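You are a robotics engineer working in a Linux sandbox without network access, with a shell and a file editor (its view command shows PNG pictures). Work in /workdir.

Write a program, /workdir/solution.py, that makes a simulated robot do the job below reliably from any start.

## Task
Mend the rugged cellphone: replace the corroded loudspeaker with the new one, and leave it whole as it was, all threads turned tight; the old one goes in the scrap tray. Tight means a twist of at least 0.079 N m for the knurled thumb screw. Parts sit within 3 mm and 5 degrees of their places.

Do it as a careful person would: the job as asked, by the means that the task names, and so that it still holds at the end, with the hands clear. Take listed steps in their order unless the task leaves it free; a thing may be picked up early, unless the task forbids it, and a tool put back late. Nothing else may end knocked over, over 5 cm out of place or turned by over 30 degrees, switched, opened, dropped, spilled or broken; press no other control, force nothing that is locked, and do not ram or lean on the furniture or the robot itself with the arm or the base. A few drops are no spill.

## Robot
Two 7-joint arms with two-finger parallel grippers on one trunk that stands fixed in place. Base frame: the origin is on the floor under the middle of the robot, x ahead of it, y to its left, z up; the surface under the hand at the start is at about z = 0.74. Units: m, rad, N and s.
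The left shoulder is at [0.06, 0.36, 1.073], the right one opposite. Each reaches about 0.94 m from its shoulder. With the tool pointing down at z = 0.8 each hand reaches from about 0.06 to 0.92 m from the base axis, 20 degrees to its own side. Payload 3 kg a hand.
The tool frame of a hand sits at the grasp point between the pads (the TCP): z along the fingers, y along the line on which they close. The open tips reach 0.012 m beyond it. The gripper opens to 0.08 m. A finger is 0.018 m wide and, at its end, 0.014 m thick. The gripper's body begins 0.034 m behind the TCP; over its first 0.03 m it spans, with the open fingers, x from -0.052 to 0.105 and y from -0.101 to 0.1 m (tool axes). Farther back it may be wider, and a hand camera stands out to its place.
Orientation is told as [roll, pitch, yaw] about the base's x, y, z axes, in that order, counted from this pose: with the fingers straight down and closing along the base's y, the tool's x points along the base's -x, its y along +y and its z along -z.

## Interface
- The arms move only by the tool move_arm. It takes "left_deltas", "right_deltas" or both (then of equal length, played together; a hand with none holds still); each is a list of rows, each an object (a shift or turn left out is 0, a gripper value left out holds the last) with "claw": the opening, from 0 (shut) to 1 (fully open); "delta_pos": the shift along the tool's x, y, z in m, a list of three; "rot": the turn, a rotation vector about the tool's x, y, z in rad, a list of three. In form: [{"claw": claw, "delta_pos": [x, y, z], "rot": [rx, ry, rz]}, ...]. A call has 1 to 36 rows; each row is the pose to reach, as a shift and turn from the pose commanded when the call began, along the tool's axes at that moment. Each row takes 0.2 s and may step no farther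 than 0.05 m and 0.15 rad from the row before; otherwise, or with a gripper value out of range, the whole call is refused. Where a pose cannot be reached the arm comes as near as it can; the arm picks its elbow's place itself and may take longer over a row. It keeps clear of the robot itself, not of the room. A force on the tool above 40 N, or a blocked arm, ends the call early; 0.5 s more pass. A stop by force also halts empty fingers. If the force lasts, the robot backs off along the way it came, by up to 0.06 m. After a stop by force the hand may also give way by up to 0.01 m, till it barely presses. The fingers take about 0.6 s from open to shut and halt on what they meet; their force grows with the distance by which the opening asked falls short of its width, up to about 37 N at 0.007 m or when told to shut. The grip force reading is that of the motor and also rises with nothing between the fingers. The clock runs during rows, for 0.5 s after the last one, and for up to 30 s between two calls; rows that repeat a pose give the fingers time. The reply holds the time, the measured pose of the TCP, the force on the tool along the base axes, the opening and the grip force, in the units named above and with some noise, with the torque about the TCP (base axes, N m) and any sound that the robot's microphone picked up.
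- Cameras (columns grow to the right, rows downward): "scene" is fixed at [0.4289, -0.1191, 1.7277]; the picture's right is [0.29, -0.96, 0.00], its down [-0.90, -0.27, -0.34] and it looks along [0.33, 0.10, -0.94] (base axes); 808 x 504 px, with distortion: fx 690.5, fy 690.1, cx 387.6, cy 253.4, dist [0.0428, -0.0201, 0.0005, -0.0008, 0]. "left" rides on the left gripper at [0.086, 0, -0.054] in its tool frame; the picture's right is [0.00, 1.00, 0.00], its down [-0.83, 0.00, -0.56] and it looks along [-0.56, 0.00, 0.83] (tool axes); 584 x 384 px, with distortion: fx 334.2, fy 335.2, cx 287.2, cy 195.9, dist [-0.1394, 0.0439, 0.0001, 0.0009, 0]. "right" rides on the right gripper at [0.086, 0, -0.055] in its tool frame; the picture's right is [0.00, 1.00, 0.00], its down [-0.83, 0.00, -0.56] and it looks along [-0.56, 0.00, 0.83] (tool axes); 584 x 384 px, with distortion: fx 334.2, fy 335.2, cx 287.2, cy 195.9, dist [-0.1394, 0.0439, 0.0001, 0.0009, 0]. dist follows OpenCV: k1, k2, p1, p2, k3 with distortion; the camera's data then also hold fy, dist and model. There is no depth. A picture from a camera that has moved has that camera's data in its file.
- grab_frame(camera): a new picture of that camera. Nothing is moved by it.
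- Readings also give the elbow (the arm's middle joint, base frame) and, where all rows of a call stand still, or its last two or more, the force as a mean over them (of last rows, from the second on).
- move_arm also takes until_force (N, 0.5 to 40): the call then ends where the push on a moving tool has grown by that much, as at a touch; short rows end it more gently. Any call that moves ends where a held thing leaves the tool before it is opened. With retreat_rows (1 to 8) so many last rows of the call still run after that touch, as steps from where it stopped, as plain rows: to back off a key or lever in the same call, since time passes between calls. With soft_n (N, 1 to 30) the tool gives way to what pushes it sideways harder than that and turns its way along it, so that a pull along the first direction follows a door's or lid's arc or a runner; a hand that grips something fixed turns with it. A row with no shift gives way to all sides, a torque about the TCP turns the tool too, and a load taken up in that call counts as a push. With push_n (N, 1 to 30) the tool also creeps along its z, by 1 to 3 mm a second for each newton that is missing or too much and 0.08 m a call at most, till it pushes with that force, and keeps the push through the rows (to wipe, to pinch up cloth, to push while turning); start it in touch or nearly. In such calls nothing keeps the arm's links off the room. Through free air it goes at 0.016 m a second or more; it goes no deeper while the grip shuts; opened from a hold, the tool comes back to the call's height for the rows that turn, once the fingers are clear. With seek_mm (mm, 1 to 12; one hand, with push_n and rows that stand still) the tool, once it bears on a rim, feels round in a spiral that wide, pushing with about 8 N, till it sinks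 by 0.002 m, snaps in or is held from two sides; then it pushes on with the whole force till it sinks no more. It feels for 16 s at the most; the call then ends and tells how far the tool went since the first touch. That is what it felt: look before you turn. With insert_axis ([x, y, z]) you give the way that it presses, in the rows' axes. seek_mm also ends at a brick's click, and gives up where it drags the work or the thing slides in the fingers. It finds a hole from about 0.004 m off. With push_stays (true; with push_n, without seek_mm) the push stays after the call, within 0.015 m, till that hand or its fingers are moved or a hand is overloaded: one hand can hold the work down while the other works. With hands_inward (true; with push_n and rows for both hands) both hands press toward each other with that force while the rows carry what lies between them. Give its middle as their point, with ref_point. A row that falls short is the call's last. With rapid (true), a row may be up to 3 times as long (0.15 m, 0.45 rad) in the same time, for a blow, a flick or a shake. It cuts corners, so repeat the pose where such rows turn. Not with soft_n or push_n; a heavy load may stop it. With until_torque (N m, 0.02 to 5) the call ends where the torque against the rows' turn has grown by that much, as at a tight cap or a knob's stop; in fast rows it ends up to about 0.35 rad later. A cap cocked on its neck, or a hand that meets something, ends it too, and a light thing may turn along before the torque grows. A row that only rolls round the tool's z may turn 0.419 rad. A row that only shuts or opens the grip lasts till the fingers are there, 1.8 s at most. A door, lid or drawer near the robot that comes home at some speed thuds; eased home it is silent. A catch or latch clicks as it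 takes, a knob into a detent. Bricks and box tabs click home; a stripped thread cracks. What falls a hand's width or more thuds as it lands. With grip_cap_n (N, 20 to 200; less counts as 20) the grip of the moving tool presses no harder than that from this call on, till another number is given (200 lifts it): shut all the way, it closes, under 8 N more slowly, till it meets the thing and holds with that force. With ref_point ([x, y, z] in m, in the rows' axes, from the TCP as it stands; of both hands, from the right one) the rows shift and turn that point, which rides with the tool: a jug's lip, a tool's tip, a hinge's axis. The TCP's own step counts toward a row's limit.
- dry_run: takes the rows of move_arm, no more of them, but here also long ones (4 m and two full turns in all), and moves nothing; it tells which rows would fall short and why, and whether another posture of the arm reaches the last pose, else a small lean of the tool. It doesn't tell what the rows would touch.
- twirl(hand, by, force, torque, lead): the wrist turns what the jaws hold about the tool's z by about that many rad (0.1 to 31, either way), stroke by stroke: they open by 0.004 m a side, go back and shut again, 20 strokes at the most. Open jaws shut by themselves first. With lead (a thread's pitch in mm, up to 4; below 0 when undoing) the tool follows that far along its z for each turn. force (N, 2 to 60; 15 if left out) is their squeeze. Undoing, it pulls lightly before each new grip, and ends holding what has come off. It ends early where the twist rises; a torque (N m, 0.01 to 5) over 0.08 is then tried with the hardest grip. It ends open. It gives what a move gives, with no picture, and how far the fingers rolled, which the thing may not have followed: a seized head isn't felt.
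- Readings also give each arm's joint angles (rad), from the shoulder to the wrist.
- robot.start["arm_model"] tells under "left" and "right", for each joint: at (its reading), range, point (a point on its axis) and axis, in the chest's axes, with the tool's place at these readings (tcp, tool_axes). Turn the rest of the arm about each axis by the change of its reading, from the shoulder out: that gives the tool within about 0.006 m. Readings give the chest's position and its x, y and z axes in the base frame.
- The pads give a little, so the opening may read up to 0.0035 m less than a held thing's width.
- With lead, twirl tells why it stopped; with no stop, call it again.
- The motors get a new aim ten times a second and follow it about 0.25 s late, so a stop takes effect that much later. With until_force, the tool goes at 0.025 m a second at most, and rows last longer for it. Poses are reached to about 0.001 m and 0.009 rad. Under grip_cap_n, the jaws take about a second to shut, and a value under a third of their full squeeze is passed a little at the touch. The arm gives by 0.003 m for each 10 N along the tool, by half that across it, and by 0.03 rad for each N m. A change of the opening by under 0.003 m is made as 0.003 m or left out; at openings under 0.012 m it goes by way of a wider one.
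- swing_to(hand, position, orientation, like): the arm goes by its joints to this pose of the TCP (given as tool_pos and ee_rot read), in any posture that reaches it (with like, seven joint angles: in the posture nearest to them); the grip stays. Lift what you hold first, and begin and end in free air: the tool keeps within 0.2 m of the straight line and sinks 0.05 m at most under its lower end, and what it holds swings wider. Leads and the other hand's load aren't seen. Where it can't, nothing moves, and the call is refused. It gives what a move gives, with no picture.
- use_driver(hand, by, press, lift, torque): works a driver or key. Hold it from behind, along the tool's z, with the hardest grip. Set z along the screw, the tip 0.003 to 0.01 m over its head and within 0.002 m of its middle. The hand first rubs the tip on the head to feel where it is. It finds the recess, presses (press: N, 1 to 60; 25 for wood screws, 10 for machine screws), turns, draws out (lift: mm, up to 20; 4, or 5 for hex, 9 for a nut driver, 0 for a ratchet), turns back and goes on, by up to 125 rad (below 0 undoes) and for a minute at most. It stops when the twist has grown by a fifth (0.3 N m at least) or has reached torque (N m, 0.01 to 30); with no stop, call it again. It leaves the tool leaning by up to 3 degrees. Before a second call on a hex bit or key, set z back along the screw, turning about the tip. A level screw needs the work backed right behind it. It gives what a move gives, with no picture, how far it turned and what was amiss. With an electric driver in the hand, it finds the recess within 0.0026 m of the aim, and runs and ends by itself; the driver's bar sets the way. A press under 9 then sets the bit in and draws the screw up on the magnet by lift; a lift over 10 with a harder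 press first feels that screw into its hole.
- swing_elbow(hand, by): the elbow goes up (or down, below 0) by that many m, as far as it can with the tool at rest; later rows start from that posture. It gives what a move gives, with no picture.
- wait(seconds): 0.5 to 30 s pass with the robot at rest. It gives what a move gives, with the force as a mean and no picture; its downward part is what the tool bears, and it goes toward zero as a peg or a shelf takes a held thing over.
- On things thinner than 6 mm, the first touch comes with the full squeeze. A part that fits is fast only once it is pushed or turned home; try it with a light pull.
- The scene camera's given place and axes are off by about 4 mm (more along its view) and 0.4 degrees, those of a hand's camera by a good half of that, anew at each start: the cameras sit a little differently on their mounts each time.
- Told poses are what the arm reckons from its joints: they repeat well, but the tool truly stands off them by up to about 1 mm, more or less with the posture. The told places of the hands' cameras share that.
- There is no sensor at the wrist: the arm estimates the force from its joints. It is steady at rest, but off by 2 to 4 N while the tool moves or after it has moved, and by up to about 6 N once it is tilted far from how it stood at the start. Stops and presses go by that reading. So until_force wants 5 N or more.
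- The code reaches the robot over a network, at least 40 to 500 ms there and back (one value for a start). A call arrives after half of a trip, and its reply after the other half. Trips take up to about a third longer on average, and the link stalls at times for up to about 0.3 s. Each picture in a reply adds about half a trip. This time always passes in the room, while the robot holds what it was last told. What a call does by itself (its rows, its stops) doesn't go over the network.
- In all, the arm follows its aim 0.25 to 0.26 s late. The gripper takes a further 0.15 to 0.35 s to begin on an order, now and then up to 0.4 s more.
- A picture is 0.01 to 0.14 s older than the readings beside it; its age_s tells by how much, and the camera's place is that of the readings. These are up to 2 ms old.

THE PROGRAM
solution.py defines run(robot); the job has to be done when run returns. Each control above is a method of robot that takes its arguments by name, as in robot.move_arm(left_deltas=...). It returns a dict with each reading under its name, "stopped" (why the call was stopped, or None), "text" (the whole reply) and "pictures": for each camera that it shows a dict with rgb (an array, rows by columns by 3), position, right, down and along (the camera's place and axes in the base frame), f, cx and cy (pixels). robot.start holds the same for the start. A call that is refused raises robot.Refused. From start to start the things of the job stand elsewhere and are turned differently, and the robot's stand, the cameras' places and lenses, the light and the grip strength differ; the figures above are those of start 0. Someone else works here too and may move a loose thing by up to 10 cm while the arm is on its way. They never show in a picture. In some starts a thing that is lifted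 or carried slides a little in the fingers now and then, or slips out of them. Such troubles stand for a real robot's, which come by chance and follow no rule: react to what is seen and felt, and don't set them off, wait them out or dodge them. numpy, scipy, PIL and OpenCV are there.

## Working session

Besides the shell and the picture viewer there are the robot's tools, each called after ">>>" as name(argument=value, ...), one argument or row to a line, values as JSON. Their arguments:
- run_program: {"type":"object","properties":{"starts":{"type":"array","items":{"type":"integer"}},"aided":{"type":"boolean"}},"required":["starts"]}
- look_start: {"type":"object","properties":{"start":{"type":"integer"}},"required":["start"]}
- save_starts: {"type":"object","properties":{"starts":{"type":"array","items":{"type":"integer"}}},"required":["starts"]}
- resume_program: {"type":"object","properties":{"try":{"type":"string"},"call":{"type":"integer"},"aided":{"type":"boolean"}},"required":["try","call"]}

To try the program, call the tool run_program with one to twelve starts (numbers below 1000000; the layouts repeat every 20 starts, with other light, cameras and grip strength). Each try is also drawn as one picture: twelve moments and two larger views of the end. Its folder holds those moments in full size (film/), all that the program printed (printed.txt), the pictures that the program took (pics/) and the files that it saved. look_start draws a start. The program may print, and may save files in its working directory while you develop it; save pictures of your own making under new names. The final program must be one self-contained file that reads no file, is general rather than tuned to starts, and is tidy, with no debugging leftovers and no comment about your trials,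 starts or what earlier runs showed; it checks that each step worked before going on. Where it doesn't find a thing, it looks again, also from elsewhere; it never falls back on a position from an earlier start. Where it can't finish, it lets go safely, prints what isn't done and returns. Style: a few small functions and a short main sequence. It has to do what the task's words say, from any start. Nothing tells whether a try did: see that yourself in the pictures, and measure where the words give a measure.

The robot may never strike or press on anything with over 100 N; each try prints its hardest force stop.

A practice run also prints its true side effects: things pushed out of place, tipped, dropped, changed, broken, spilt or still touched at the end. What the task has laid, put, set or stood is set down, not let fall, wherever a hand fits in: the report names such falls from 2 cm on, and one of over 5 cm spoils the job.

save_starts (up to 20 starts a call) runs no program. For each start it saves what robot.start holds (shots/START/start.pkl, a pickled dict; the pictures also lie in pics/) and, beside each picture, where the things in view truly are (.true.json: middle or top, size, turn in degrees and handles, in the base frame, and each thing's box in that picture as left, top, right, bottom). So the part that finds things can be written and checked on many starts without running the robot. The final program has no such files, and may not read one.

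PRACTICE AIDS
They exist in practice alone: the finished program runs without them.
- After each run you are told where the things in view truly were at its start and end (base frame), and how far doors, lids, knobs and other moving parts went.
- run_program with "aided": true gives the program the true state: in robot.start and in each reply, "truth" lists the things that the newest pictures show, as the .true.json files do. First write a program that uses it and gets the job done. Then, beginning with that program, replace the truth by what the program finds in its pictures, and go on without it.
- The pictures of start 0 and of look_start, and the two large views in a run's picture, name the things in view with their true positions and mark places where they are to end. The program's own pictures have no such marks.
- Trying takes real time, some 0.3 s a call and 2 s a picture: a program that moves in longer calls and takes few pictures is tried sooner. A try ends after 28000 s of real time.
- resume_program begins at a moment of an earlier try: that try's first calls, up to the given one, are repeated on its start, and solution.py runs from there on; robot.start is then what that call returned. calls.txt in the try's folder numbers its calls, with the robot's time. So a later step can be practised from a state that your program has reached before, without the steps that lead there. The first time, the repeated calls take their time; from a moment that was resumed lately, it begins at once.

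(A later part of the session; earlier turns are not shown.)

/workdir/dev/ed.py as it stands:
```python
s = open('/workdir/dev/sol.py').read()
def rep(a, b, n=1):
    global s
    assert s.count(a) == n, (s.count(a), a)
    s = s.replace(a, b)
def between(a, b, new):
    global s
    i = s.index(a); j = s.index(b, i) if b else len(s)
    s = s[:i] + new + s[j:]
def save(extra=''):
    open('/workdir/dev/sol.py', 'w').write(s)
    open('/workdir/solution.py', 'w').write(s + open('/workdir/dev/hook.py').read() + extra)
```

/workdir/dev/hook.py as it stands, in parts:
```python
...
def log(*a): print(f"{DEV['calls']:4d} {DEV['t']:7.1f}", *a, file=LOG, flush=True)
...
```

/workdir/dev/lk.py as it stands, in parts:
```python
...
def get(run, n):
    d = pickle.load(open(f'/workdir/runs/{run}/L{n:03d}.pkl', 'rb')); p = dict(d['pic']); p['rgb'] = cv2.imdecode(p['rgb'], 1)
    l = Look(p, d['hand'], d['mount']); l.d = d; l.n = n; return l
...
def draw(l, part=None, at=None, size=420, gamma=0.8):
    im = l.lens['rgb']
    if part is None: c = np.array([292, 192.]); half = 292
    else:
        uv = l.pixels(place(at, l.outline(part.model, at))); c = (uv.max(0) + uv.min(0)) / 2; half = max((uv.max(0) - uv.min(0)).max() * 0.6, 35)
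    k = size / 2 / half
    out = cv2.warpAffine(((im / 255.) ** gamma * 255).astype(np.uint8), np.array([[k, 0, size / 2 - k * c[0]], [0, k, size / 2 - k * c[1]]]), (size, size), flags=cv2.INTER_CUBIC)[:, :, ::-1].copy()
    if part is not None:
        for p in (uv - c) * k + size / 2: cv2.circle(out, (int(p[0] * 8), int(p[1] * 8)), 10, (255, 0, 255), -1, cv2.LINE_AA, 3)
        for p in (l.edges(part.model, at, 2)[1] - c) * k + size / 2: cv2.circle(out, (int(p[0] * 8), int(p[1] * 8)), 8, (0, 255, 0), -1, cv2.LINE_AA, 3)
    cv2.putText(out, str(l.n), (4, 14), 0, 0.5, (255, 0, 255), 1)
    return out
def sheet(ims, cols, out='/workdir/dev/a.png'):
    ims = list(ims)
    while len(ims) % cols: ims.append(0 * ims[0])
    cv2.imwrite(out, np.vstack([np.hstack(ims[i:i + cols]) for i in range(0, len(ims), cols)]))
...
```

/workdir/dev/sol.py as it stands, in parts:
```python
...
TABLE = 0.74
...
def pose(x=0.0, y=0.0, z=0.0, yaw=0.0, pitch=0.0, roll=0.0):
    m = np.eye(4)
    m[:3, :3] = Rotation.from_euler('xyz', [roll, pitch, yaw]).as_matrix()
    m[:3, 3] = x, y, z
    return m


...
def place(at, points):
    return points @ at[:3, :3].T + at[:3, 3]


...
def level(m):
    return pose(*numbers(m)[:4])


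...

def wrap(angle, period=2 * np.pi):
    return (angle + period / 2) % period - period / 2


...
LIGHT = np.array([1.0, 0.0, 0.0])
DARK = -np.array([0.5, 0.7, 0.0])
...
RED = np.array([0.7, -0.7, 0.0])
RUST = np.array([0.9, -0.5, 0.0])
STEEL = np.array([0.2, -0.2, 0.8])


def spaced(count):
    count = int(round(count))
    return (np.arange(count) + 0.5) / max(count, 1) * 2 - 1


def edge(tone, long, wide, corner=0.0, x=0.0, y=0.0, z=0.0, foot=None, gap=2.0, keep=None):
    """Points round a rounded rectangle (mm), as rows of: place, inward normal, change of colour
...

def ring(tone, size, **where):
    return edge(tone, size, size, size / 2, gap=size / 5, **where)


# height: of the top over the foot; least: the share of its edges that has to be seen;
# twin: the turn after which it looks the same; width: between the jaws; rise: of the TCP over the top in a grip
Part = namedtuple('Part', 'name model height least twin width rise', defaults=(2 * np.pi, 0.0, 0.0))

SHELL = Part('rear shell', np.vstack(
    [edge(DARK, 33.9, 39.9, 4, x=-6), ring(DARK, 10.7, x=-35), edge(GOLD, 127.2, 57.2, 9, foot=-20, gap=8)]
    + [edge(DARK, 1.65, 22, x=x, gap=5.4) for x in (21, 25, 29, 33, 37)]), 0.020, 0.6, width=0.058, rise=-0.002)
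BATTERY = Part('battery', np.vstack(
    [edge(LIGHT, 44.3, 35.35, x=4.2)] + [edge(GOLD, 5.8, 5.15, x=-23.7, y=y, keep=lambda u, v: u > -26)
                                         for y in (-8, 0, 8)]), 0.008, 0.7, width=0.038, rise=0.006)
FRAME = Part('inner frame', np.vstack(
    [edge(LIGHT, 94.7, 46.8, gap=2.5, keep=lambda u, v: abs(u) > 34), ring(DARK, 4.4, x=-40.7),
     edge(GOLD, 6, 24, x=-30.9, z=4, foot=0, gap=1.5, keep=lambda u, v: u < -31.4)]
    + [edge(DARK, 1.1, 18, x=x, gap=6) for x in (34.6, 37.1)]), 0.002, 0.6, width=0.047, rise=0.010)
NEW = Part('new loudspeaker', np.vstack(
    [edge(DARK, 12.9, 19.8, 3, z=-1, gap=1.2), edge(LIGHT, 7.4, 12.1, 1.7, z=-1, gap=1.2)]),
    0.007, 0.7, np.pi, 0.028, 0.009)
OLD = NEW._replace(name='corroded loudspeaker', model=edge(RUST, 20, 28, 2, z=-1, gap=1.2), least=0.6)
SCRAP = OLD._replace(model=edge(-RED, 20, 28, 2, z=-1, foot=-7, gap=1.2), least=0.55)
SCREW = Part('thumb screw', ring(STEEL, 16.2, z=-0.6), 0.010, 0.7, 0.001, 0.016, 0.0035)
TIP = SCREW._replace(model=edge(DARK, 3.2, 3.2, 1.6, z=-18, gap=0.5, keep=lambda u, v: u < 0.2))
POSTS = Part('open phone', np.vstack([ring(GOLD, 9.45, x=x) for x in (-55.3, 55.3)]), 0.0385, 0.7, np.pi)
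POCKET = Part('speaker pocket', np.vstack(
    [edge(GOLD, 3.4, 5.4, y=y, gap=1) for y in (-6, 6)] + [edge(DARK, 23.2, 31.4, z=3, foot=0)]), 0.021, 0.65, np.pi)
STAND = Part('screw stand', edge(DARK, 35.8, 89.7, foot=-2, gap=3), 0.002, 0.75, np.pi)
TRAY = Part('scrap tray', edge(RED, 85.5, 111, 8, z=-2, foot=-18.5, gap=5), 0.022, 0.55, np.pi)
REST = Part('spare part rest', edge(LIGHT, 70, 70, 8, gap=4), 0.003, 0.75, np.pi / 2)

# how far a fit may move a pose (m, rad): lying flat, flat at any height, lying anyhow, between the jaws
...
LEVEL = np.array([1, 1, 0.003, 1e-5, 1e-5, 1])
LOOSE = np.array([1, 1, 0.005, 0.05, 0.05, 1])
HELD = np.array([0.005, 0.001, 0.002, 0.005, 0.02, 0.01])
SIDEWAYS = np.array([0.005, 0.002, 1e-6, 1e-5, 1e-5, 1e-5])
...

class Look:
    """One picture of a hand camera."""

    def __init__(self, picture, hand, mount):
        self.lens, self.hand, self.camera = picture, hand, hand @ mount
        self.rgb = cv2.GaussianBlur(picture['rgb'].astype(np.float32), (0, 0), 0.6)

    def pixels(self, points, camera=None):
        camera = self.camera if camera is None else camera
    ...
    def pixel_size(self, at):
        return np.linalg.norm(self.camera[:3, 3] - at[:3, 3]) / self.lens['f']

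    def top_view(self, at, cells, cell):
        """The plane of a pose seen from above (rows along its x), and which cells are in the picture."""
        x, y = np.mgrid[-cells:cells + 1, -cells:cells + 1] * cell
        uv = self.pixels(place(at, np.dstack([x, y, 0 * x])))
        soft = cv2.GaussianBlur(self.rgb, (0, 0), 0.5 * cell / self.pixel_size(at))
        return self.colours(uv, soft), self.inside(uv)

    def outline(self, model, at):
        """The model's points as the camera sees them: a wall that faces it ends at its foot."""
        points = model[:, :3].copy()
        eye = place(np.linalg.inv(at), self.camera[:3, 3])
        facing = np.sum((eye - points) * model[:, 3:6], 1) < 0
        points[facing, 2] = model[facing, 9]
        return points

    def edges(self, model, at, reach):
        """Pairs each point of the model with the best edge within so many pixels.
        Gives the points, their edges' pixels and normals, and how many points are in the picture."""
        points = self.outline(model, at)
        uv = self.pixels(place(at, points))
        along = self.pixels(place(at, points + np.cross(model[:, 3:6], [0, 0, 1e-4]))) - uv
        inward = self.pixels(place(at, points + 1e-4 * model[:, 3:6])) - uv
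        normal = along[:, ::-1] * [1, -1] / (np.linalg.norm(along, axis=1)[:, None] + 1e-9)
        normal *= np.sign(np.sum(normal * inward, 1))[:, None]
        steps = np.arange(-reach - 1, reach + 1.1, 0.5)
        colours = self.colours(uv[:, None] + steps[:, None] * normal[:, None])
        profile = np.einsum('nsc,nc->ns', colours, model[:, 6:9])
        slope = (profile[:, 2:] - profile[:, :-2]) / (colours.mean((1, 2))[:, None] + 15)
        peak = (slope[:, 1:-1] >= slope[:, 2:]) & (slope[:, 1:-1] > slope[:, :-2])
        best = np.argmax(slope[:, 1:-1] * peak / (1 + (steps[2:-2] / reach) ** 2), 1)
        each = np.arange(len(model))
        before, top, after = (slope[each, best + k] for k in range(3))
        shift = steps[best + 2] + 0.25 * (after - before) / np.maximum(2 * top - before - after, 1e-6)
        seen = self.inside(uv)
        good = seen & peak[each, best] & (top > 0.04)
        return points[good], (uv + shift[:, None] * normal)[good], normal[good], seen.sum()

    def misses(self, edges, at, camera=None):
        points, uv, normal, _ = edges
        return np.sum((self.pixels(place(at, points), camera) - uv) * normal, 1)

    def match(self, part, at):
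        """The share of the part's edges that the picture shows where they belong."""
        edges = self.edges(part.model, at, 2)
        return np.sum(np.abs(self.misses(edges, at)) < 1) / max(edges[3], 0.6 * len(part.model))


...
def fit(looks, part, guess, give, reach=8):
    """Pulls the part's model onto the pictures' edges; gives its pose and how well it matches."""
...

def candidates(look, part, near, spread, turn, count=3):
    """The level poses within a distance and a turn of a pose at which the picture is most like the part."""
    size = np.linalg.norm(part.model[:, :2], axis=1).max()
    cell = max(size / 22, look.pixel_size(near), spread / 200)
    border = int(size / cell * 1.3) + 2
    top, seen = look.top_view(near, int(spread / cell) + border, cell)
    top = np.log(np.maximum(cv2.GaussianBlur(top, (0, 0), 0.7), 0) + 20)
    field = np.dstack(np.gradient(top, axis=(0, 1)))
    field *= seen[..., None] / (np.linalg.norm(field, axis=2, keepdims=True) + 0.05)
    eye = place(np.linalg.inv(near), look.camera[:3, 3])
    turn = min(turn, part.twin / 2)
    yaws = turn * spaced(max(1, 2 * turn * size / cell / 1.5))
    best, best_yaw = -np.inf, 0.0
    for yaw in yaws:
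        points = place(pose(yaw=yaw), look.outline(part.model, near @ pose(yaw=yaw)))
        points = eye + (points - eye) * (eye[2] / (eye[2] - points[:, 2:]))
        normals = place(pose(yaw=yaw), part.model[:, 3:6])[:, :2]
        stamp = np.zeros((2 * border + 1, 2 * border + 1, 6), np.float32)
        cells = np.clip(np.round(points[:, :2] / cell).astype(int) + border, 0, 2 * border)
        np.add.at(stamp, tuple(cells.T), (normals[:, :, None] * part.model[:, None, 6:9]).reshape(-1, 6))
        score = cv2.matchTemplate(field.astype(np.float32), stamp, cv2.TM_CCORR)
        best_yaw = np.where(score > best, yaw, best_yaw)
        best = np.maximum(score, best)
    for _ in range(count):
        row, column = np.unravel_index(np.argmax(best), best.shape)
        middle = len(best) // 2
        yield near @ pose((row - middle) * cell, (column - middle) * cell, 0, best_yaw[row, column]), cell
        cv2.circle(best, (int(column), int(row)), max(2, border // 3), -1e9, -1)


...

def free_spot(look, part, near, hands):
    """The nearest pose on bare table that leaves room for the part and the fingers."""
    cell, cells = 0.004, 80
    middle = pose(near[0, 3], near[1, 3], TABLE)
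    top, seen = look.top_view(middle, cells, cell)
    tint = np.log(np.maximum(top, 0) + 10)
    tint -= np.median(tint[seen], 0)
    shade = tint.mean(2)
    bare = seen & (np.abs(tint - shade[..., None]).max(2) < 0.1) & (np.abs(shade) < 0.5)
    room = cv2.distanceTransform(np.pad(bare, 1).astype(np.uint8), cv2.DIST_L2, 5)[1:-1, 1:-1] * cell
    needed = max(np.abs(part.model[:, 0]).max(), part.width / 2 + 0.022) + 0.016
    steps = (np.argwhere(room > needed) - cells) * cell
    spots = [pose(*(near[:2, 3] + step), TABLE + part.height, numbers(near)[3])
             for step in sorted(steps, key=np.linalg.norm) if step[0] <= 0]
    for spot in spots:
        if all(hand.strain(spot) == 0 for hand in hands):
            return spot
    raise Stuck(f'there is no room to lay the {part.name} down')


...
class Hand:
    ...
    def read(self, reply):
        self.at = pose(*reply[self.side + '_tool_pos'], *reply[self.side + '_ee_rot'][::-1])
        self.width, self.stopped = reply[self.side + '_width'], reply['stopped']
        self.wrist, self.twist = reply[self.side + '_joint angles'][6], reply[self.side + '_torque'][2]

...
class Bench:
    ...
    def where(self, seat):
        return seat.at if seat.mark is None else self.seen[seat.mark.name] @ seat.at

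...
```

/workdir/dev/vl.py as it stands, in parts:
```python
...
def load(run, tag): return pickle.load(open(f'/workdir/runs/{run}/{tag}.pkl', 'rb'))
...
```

```bash
cd /workdir/dev; cp sol.py sol_v1.py; python - <<'E'
from ed import *
import ed
rep('''def wrap(angle, period=2 * np.pi):''', '''def tilt(m):
    return np.arccos(np.clip(m[2, 2], -1, 1))


def wrap(angle, period=2 * np.pi):''')

between('''def ring(tone''', '''SHELL = Part(''', '''def ring(tone, size, **where):
    return edge(tone, size, size, size / 2, gap=size / 5, **where)


def block(long, wide, corner, top, foot):
    return np.vstack([edge(LIGHT, long, wide, corner, z=z, gap=corner / 3)[:, :3] for z in (top, foot)])


def solid(tone, *blocks):
    """A model for any attitude: a function that gives the outline of the blocks as seen from a point."""
    def outline(eye):
        across, rows, hulls = np.linalg.svd(eye[None])[2][1:].T, [], []
        for corners in blocks:
            flat = np.float32(corners @ across / (1 - corners @ eye / (eye @ eye))[:, None])
            order = cv2.convexHull(flat, returnPoints=False).ravel()
            loop = np.c_[corners, flat][np.r_[order, order[0]]]
            way = np.r_[0, np.cumsum(np.linalg.norm(np.diff(loop[:, 3:], axis=0), axis=1))]
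            here, on = (np.transpose([np.interp(np.arange(0, way[-1], 0.0012) + step, way, each) for each in loop.T])
                        for step in (0, 1e-4))
            rows += [[*a[:3], *(b - a)[:3], *(corners.mean(0) - a[:3]), *tone] for a, b in zip(here, on)
                     if all(cv2.pointPolygonTest(hull, a[3:], False) < 0 for hull in hulls)]
            hulls.append(flat[order])
        return np.array(rows)
    return outline


# height: of the top over the foot; least: the share of its edges that has to be seen;
# twin: the turn after which it looks the same; width: between the jaws; rise: of the TCP over the top in a grip;
# fallen: further models, each with the pitches (degrees) at which a part that has fallen is looked for
Part = namedtuple('Part', 'name model height least twin width rise fallen', defaults=(2 * np.pi, 0.0, 0.0, ()))

''')
between('''NEW = Part(''', '''TIP = ''', '''SPEAKER = block(20, 28, 2, -1, -7)
NEW = Part('new loudspeaker', np.vstack(
    [edge(DARK, 12.9, 19.8, 3, z=-1, gap=1.2), edge(LIGHT, 7.4, 12.1, 1.7, z=-1, gap=1.2)]),
    0.007, 0.7, np.pi, 0.028, 0.009, [(solid(PALE, SPEAKER), (90, 180))])
OLD = Part('corroded loudspeaker', edge(RUST, 20, 28, 2, z=-1, gap=1.2), 0.007, 0.6, np.pi, 0.028, 0.009,
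           [(solid(tone, SPEAKER), (0, 90)) for tone in (RUST, -RED)])
SCRAP = OLD._replace(model=edge(-RED, 20, 28, 2, z=-1, foot=-7, gap=1.2), least=0.55)
SCREW = Part('thumb screw', ring(STEEL, 16.2, z=-0.6), 0.018, 0.7, 0.001, 0.016, 0.0035,
             [(solid(PALE, block(16.2, 16.2, 8.1, -0.3, -7.7), block(3.2, 3.2, 1.6, -8, -18)), (0, 57, 90, 180))])
''')
rep('''STEEL = np.array([0.2, -0.2, 0.8])
''', '''STEEL = np.array([0.2, -0.2, 0.8])
PALE = np.array([0.7, -0.5, 0.4])
''')
rep('''HELD = np.array(''', '''FREE = np.array([1, 1, 1, 0.5, 0.5, 1])
HELD = np.array(''')

between('''    def outline(self, model, at):''', '''        steps = np.arange(-reach''', '''    def outline(self, model, at):
        """The model's edges as the camera sees them, as rows of: place, direction, way in and change of colour.
        A wall that faces the camera ends at its foot."""
        eye = place(np.linalg.inv(at), self.camera[:3, 3])
        if callable(model):
            return model(eye)
        points, inward = model[:, :3].copy(), model[:, 3:6]
        facing = np.sum((eye - points) * inward, 1) < 0
        points[facing, 2] = model[facing, 9]
        return np.c_[points, np.cross(inward, [0, 0, 1]), inward, model[:, 6:9]]

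    def edges(self, model, at, reach):
        """Pairs each point of the model with the best edge within so many pixels.
        Gives the points, their edges' pixels and normals, and how many points might have been paired."""
        rows = self.outline(model, at)
        uv, normal = project(rows, lambda points: self.pixels(place(at, points)))
''')
rep("colours, model[:, 6:9])", "colours, rows[:, 9:])")
rep("each = np.arange(len(model))", "each = np.arange(len(rows))")
rep("return points[good], (uv + shift[:, None] * normal)[good], normal[good], seen.sum()",
    "return rows[good, :3], (uv + shift[:, None] * normal)[good], normal[good], max(seen.sum(), 0.6 * len(rows))")
rep("return np.sum(np.abs(self.misses(edges, at)) < 1) / max(edges[3], 0.6 * len(part.model))", "return np.sum(np.abs(self.misses(edges, at)) < 1) / edges[3]")
rep('''class Look:''', '''def project(rows, onto):
    """The places and inward normals of an outline under a mapping onto a plane."""
    uv, along, inward = (onto(rows[:, :3] + 1e-4 * way) for way in (0, rows[:, 3:6], rows[:, 6:9]))
    normal = (along - uv)[:, ::-1] * [1, -1]
    normal /= np.linalg.norm(normal, axis=1)[:, None] + 1e-15
    return uv, normal * np.sign(np.sum(normal * (inward - uv), 1))[:, None]


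class Look:''')

between('''def candidates(''', '''def free_spot(''', '''def candidates(look, model, near, spread, turn, lie=np.eye(4)):
    """The three poses within a distance and a turn of a level pose at which the picture is most like the model,
    each with how many pixels it may be off."""
    size = np.linalg.norm(look.outline(model, near)[:, :2], axis=1).max()
    cell = max(size / 22, look.pixel_size(near), spread / 200)
    border = int(max(size * 1.3, 0.02) / cell) + 2
    top, seen = look.top_view(near, int(spread / cell) + border, cell)
    top = np.log(np.maximum(cv2.GaussianBlur(top, (0, 0), 0.7), 0) + 20)
    field = np.dstack(np.gradient(top, axis=(0, 1)))
    field *= seen[..., None] / (np.linalg.norm(field, axis=2, keepdims=True) + 0.05)
    eye = place(np.linalg.inv(near), look.camera[:3, 3])

    def shadow(points):
        return (eye + (points - eye) * (eye[2] / (eye[2] - points[:, 2:])))[:, :2]

    best, best_yaw = -np.inf, 0.0
    for yaw in turn * spaced(max(1, 2 * turn * size / cell / 1.5)):
        turned = pose(yaw=yaw) @ lie
        rows = look.outline(model, near @ turned)
        points, normals = project(rows, lambda points: shadow(place(turned, points)))
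        stamp = np.zeros((2 * border + 1, 2 * border + 1, 6), np.float32)
        cells = np.clip(np.round(points / cell).astype(int) + border, 0, 2 * border)
        np.add.at(stamp, tuple(cells.T), (normals[:, :, None] * rows[:, None, 9:] / len(rows)).reshape(-1, 6))
        score = cv2.matchTemplate(field.astype(np.float32), stamp, cv2.TM_CCORR)
        best_yaw = np.where(score > best, yaw, best_yaw)
        best = np.maximum(score, best)
    for _ in range(3):
        row, column = np.unravel_index(np.argmax(best), best.shape)
        x, y = (np.array([row, column]) - len(best) // 2) * cell
        yield near @ pose(x, y, 0, best_yaw[row, column]) @ lie, 3 + 2 * cell / look.pixel_size(near)
        cv2.circle(best, (int(column), int(row)), max(2, border // 3), -1e9, -1)


def search(look, part, near, spread, turn=np.pi):
    """The level poses near a pose at which a picture shows the part, the likeliest first."""
    guesses = [*candidates(look, part.model, level(near), spread, min(turn, part.twin / 2)), (level(near), 8)]
    found = [fit([look], part, at, LEVEL, reach) for at, reach in guesses]
    return [at for at, match in sorted(found, key=lambda each: -each[1]) if match > 0.45]


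''')
save()
E
cat > t10.py <<'E'
from lk import *
import glob, time
from multiprocessing import Pool
PARTS = {p.name: p for p in (SHELL, BATTERY, FRAME, NEW, OLD, SCREW)}
exec(open('/workdir/dev/loc.py').read())
def one(job):
    cv2.setNumThreads(1)
    run, k, x = job; part = PARTS[x['part']]; looks = [get(run, n) for n in x['looks'][:3]]; t = time.time()
    found = anyhow(looks, part, x['lost'], 0.13)
    return run, k, x, [(a, m) for a, m in found[:40]], time.time() - t
jobs = []
for d in sorted(glob.glob('/workdir/runs/025_start*')):
    for k, x in enumerate(pickle.load(open(d + '/drops.pkl', 'rb'))):
        if x['true'] and any(a in x['part'] for a in sys.argv[1:]): jobs.append((d.split('/')[-1], k, x))
if __name__ == '__main__':
    R = Pool(8).map(one, jobs); pickle.dump(R, open('/workdir/dev/R.pkl', 'wb'))
    for run, k, x, found, t in R:
        part = PARTS[x['part']]; tr = np.array(x['true']); c = lambda a: place(a, np.array([0, 0, -part.height / 2])) * 1000 - tr[:3]
        ok = [(a, m) for a, m in found if np.linalg.norm(c(a)) < 6]; bad = [(a, m) for a, m in found if np.linalg.norm(c(a)) > 12]
        f = lambda l: f'{l[0][1]:.2f} t{np.degrees(tilt(l[0][0])):3.0f} {np.round(c(l[0][0])).astype(int)}' if l else '-'
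        print(run[-2:], k, x['part'][:3], f'true t{tr[4]:3.0f} z{tr[2]:.0f} |', f(ok), '| other', f(bad), f'{t:.0f}s', '' if found and ok and ok[0][1] == found[0][1] and abs(np.degrees(tilt(ok[0][0])) - tr[4]) < 15 else '<<<')
E
cat > loc.py <<'E'
def anyhow(looks, part, near, spread):
    """The poses, in any attitude and at any height, at which several looks show the part; the likeliest first."""
    tilts = [pose()] + [pose(yaw=way, pitch=0.35) @ pose(yaw=-way) for way in np.arange(6) * np.pi / 3]
    shapes = [(part.model, lie) for lie in tilts] if part is not SCREW else []
    shapes += [(model, pose(pitch=np.radians(pitch)) @ pose(z=0.004)) for model, pitches in part.fallen for pitch in pitches]
    plane, found = pose(*near[:2, 3], TABLE + 0.02), []
    for look in looks:
        for model, lie in shapes:
            shape = part._replace(model=model, twin=2 * np.pi)
            for at, _ in candidates(look, model, plane, spread, np.pi, lie):
                ray = look.camera[:3, 3] - at[:3, 3]
                guesses = [pose(*ray / ray[2] * up) @ at for up in np.arange(-0.016, 0.035, 0.004)]
                guess = max(guesses, key=lambda at: sum(len(e[0]) / e[3] for e in (l.edges(model, at, 2) for l in looks)))
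                found.append(fit(looks, shape, guess, FREE))
    return sorted(found, key=lambda each: -each[1])
E
nproc; OMP_NUM_THREADS=1 OPENBLAS_NUM_THREADS=1 timeout 550 python t10.py screw
```

```text
2
60 0 thu true t  0 z749 | 0.56 t 22 [2 1 0] | other 0.40 t 78 [  9 -23   1] 119s <<<
60 1 thu true t 90 z748 | 0.53 t 87 [ 0 -1  1] | other 0.66 t161 [-33 -18   0] 120s <<<
61 0 thu true t  0 z761 | 0.62 t 45 [5 0 0] | other 0.38 t 55 [ 64  84 -24] 120s <<<
61 1 thu true t  0 z761 | 0.66 t 22 [ 3 -1 -2] | other 0.77 t 50 [127   6 -16] 120s <<<
62 0 thu true t 93 z760 | 0.70 t 91 [-1  0  0] | other 0.34 t 93 [-39   0  -9] 138s 
62 1 thu true t 93 z760 | 0.37 t 89 [-1  0 -2] | other 0.39 t  7 [  18 -138   -5] 118s <<<
63 0 thu true t  0 z749 | 0.43 t 22 [ 3  0 -1] | other 0.42 t 18 [  0 -35  -3] 122s <<<
63 1 thu true t180 z790 | 0.49 t 34 [-2 -1 -5] | other 0.53 t 91 [137  63 -37] 123s <<<
64 0 thu true t  3 z749 | 0.44 t 31 [ 3 -1 -1] | other 0.43 t166 [140  65   5] 122s <<<
64 1 thu true t 90 z748 | 0.63 t 85 [ 0 -1 -1] | other 0.53 t 64 [-29 -30   3] 122s 
65 0 thu true t 57 z746 | 0.54 t 58 [-1  0  1] | other 0.33 t 17 [-100  -31    3] 122s 
65 1 thu true t 90 z751 | 0.80 t 92 [0 0 1] | other 0.60 t 53 [-11 -88  -3] 121s 
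66 0 thu true t 90 z748 | 0.60 t 86 [ 0  0 -1] | other 0.41 t 53 [ 40  31 -11] 125s 
66 1 thu true t 90 z748 | 0.58 t 85 [1 0 0] | other 0.41 t150 [ 82 -63   5] 124s 
67 0 thu true t180 z749 | 0.48 t161 [-2  0  1] | other 0.40 t 24 [ -78 -104   -1] 125s <<<
67 1 thu true t  0 z761 | 0.60 t  1 [-1  0  0] | other 0.48 t 30 [ 63 101 -18] 125s 
75 0 thu true t 43 z747 | 0.72 t 41 [0 0 1] | other 0.40 t159 [-25 -86   9] 133s 
75 1 thu true t 43 z747 | 0.77 t 43 [1 0 0] | other 0.47 t150 [  68 -146    5] 135s 
76 0 thu true t  0 z749 | 0.61 t 22 [ 3 -1 -1] | other 0.46 t161 [131  74   5] 131s <<<
76 1 thu true t  0 z749 | 0.57 t 71 [ 4 -3  4] | other 0.58 t 87 [131  72   3] 131s <<<
77 0 thu true t  0 z749 | 0.36 t 32 [-2 -1  3] | other 0.32 t 57 [-71 -29 -10] 131s <<<
77 1 thu true t 90 z751 | 0.89 t 92 [0 0 1] | other 0.60 t 12 [ -42 -103   -3] 130s 
78 0 thu true t 90 z748 | 0.70 t 94 [ 1 -1  0] | other 0.38 t 15 [  3   5 -11] 130s 
78 1 thu true t 90 z748 | 0.64 t 83 [1 1 0] | other 0.61 t 90 [-119  -77   -2] 120s 
```

```bash
cd /workdir/dev; sed -i 's/l.pixels(place(at, l.outline(part.model, at)))/l.pixels(place(at, l.outline(part.model, at)[:, :3]))/' lk.py; cat > t11.py <<'E'
from lk import *
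R = pickle.load(open('R.pkl', 'rb')); ims = []
S = SCREW._replace(model=SCREW.fallen[0][0], twin=2 * np.pi)
for run, k, x, found, t in R:
    if (run[-2:], k) in (('60', 1), ('62', 0), ('65', 0), ('66', 0), ('78', 1), ('63', 0)):
        tr = np.array(x['true']); c = lambda a: place(a, np.array([0, 0, -0.009])) * 1000 - tr[:3]
        a = [a for a, m in found if np.linalg.norm(c(a)) < 6][0]
        looks = [get(run, n) for n in x['looks']]; a, m = fit(looks, S, a, FREE, 4)
        print(run, k, round(m, 2), np.degrees(tilt(a)).round(), [round(l.match(S, a), 2) for l in looks])
        ims += [draw(l, S, a, 250) for l in looks]
sheet(ims, 6)
E
python t11.py
```

```text
025_start60 1 0.53 89.0 [np.float64(0.53), np.float64(0.58), np.float64(0.49), np.float64(0.5), np.float64(0.66), np.float64(0.44)]
025_start62 0 0.63 93.0 [np.float64(0.61), np.float64(0.46), np.float64(0.74), np.float64(0.33), np.float64(0.83), np.float64(0.79)]
025_start63 0 0.45 17.0 [np.float64(0.42), np.float64(0.57), np.float64(0.5), np.float64(0.53), np.float64(0.48), np.float64(0.21)]
025_start65 0 0.49 55.0 [np.float64(0.53), np.float64(0.33), np.float64(0.71), np.float64(0.28), np.float64(0.57), np.float64(0.52)]
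025_start66 0 0.55 88.0 [np.float64(0.6), np.float64(0.58), np.float64(0.64), np.float64(0.5), np.float64(0.55), np.float64(0.44)]
025_start78 1 0.47 83.0 [np.float64(0.7), np.float64(0.64), np.float64(0.58), np.float64(0.15), np.float64(0.43), np.float64(0.29)]
```

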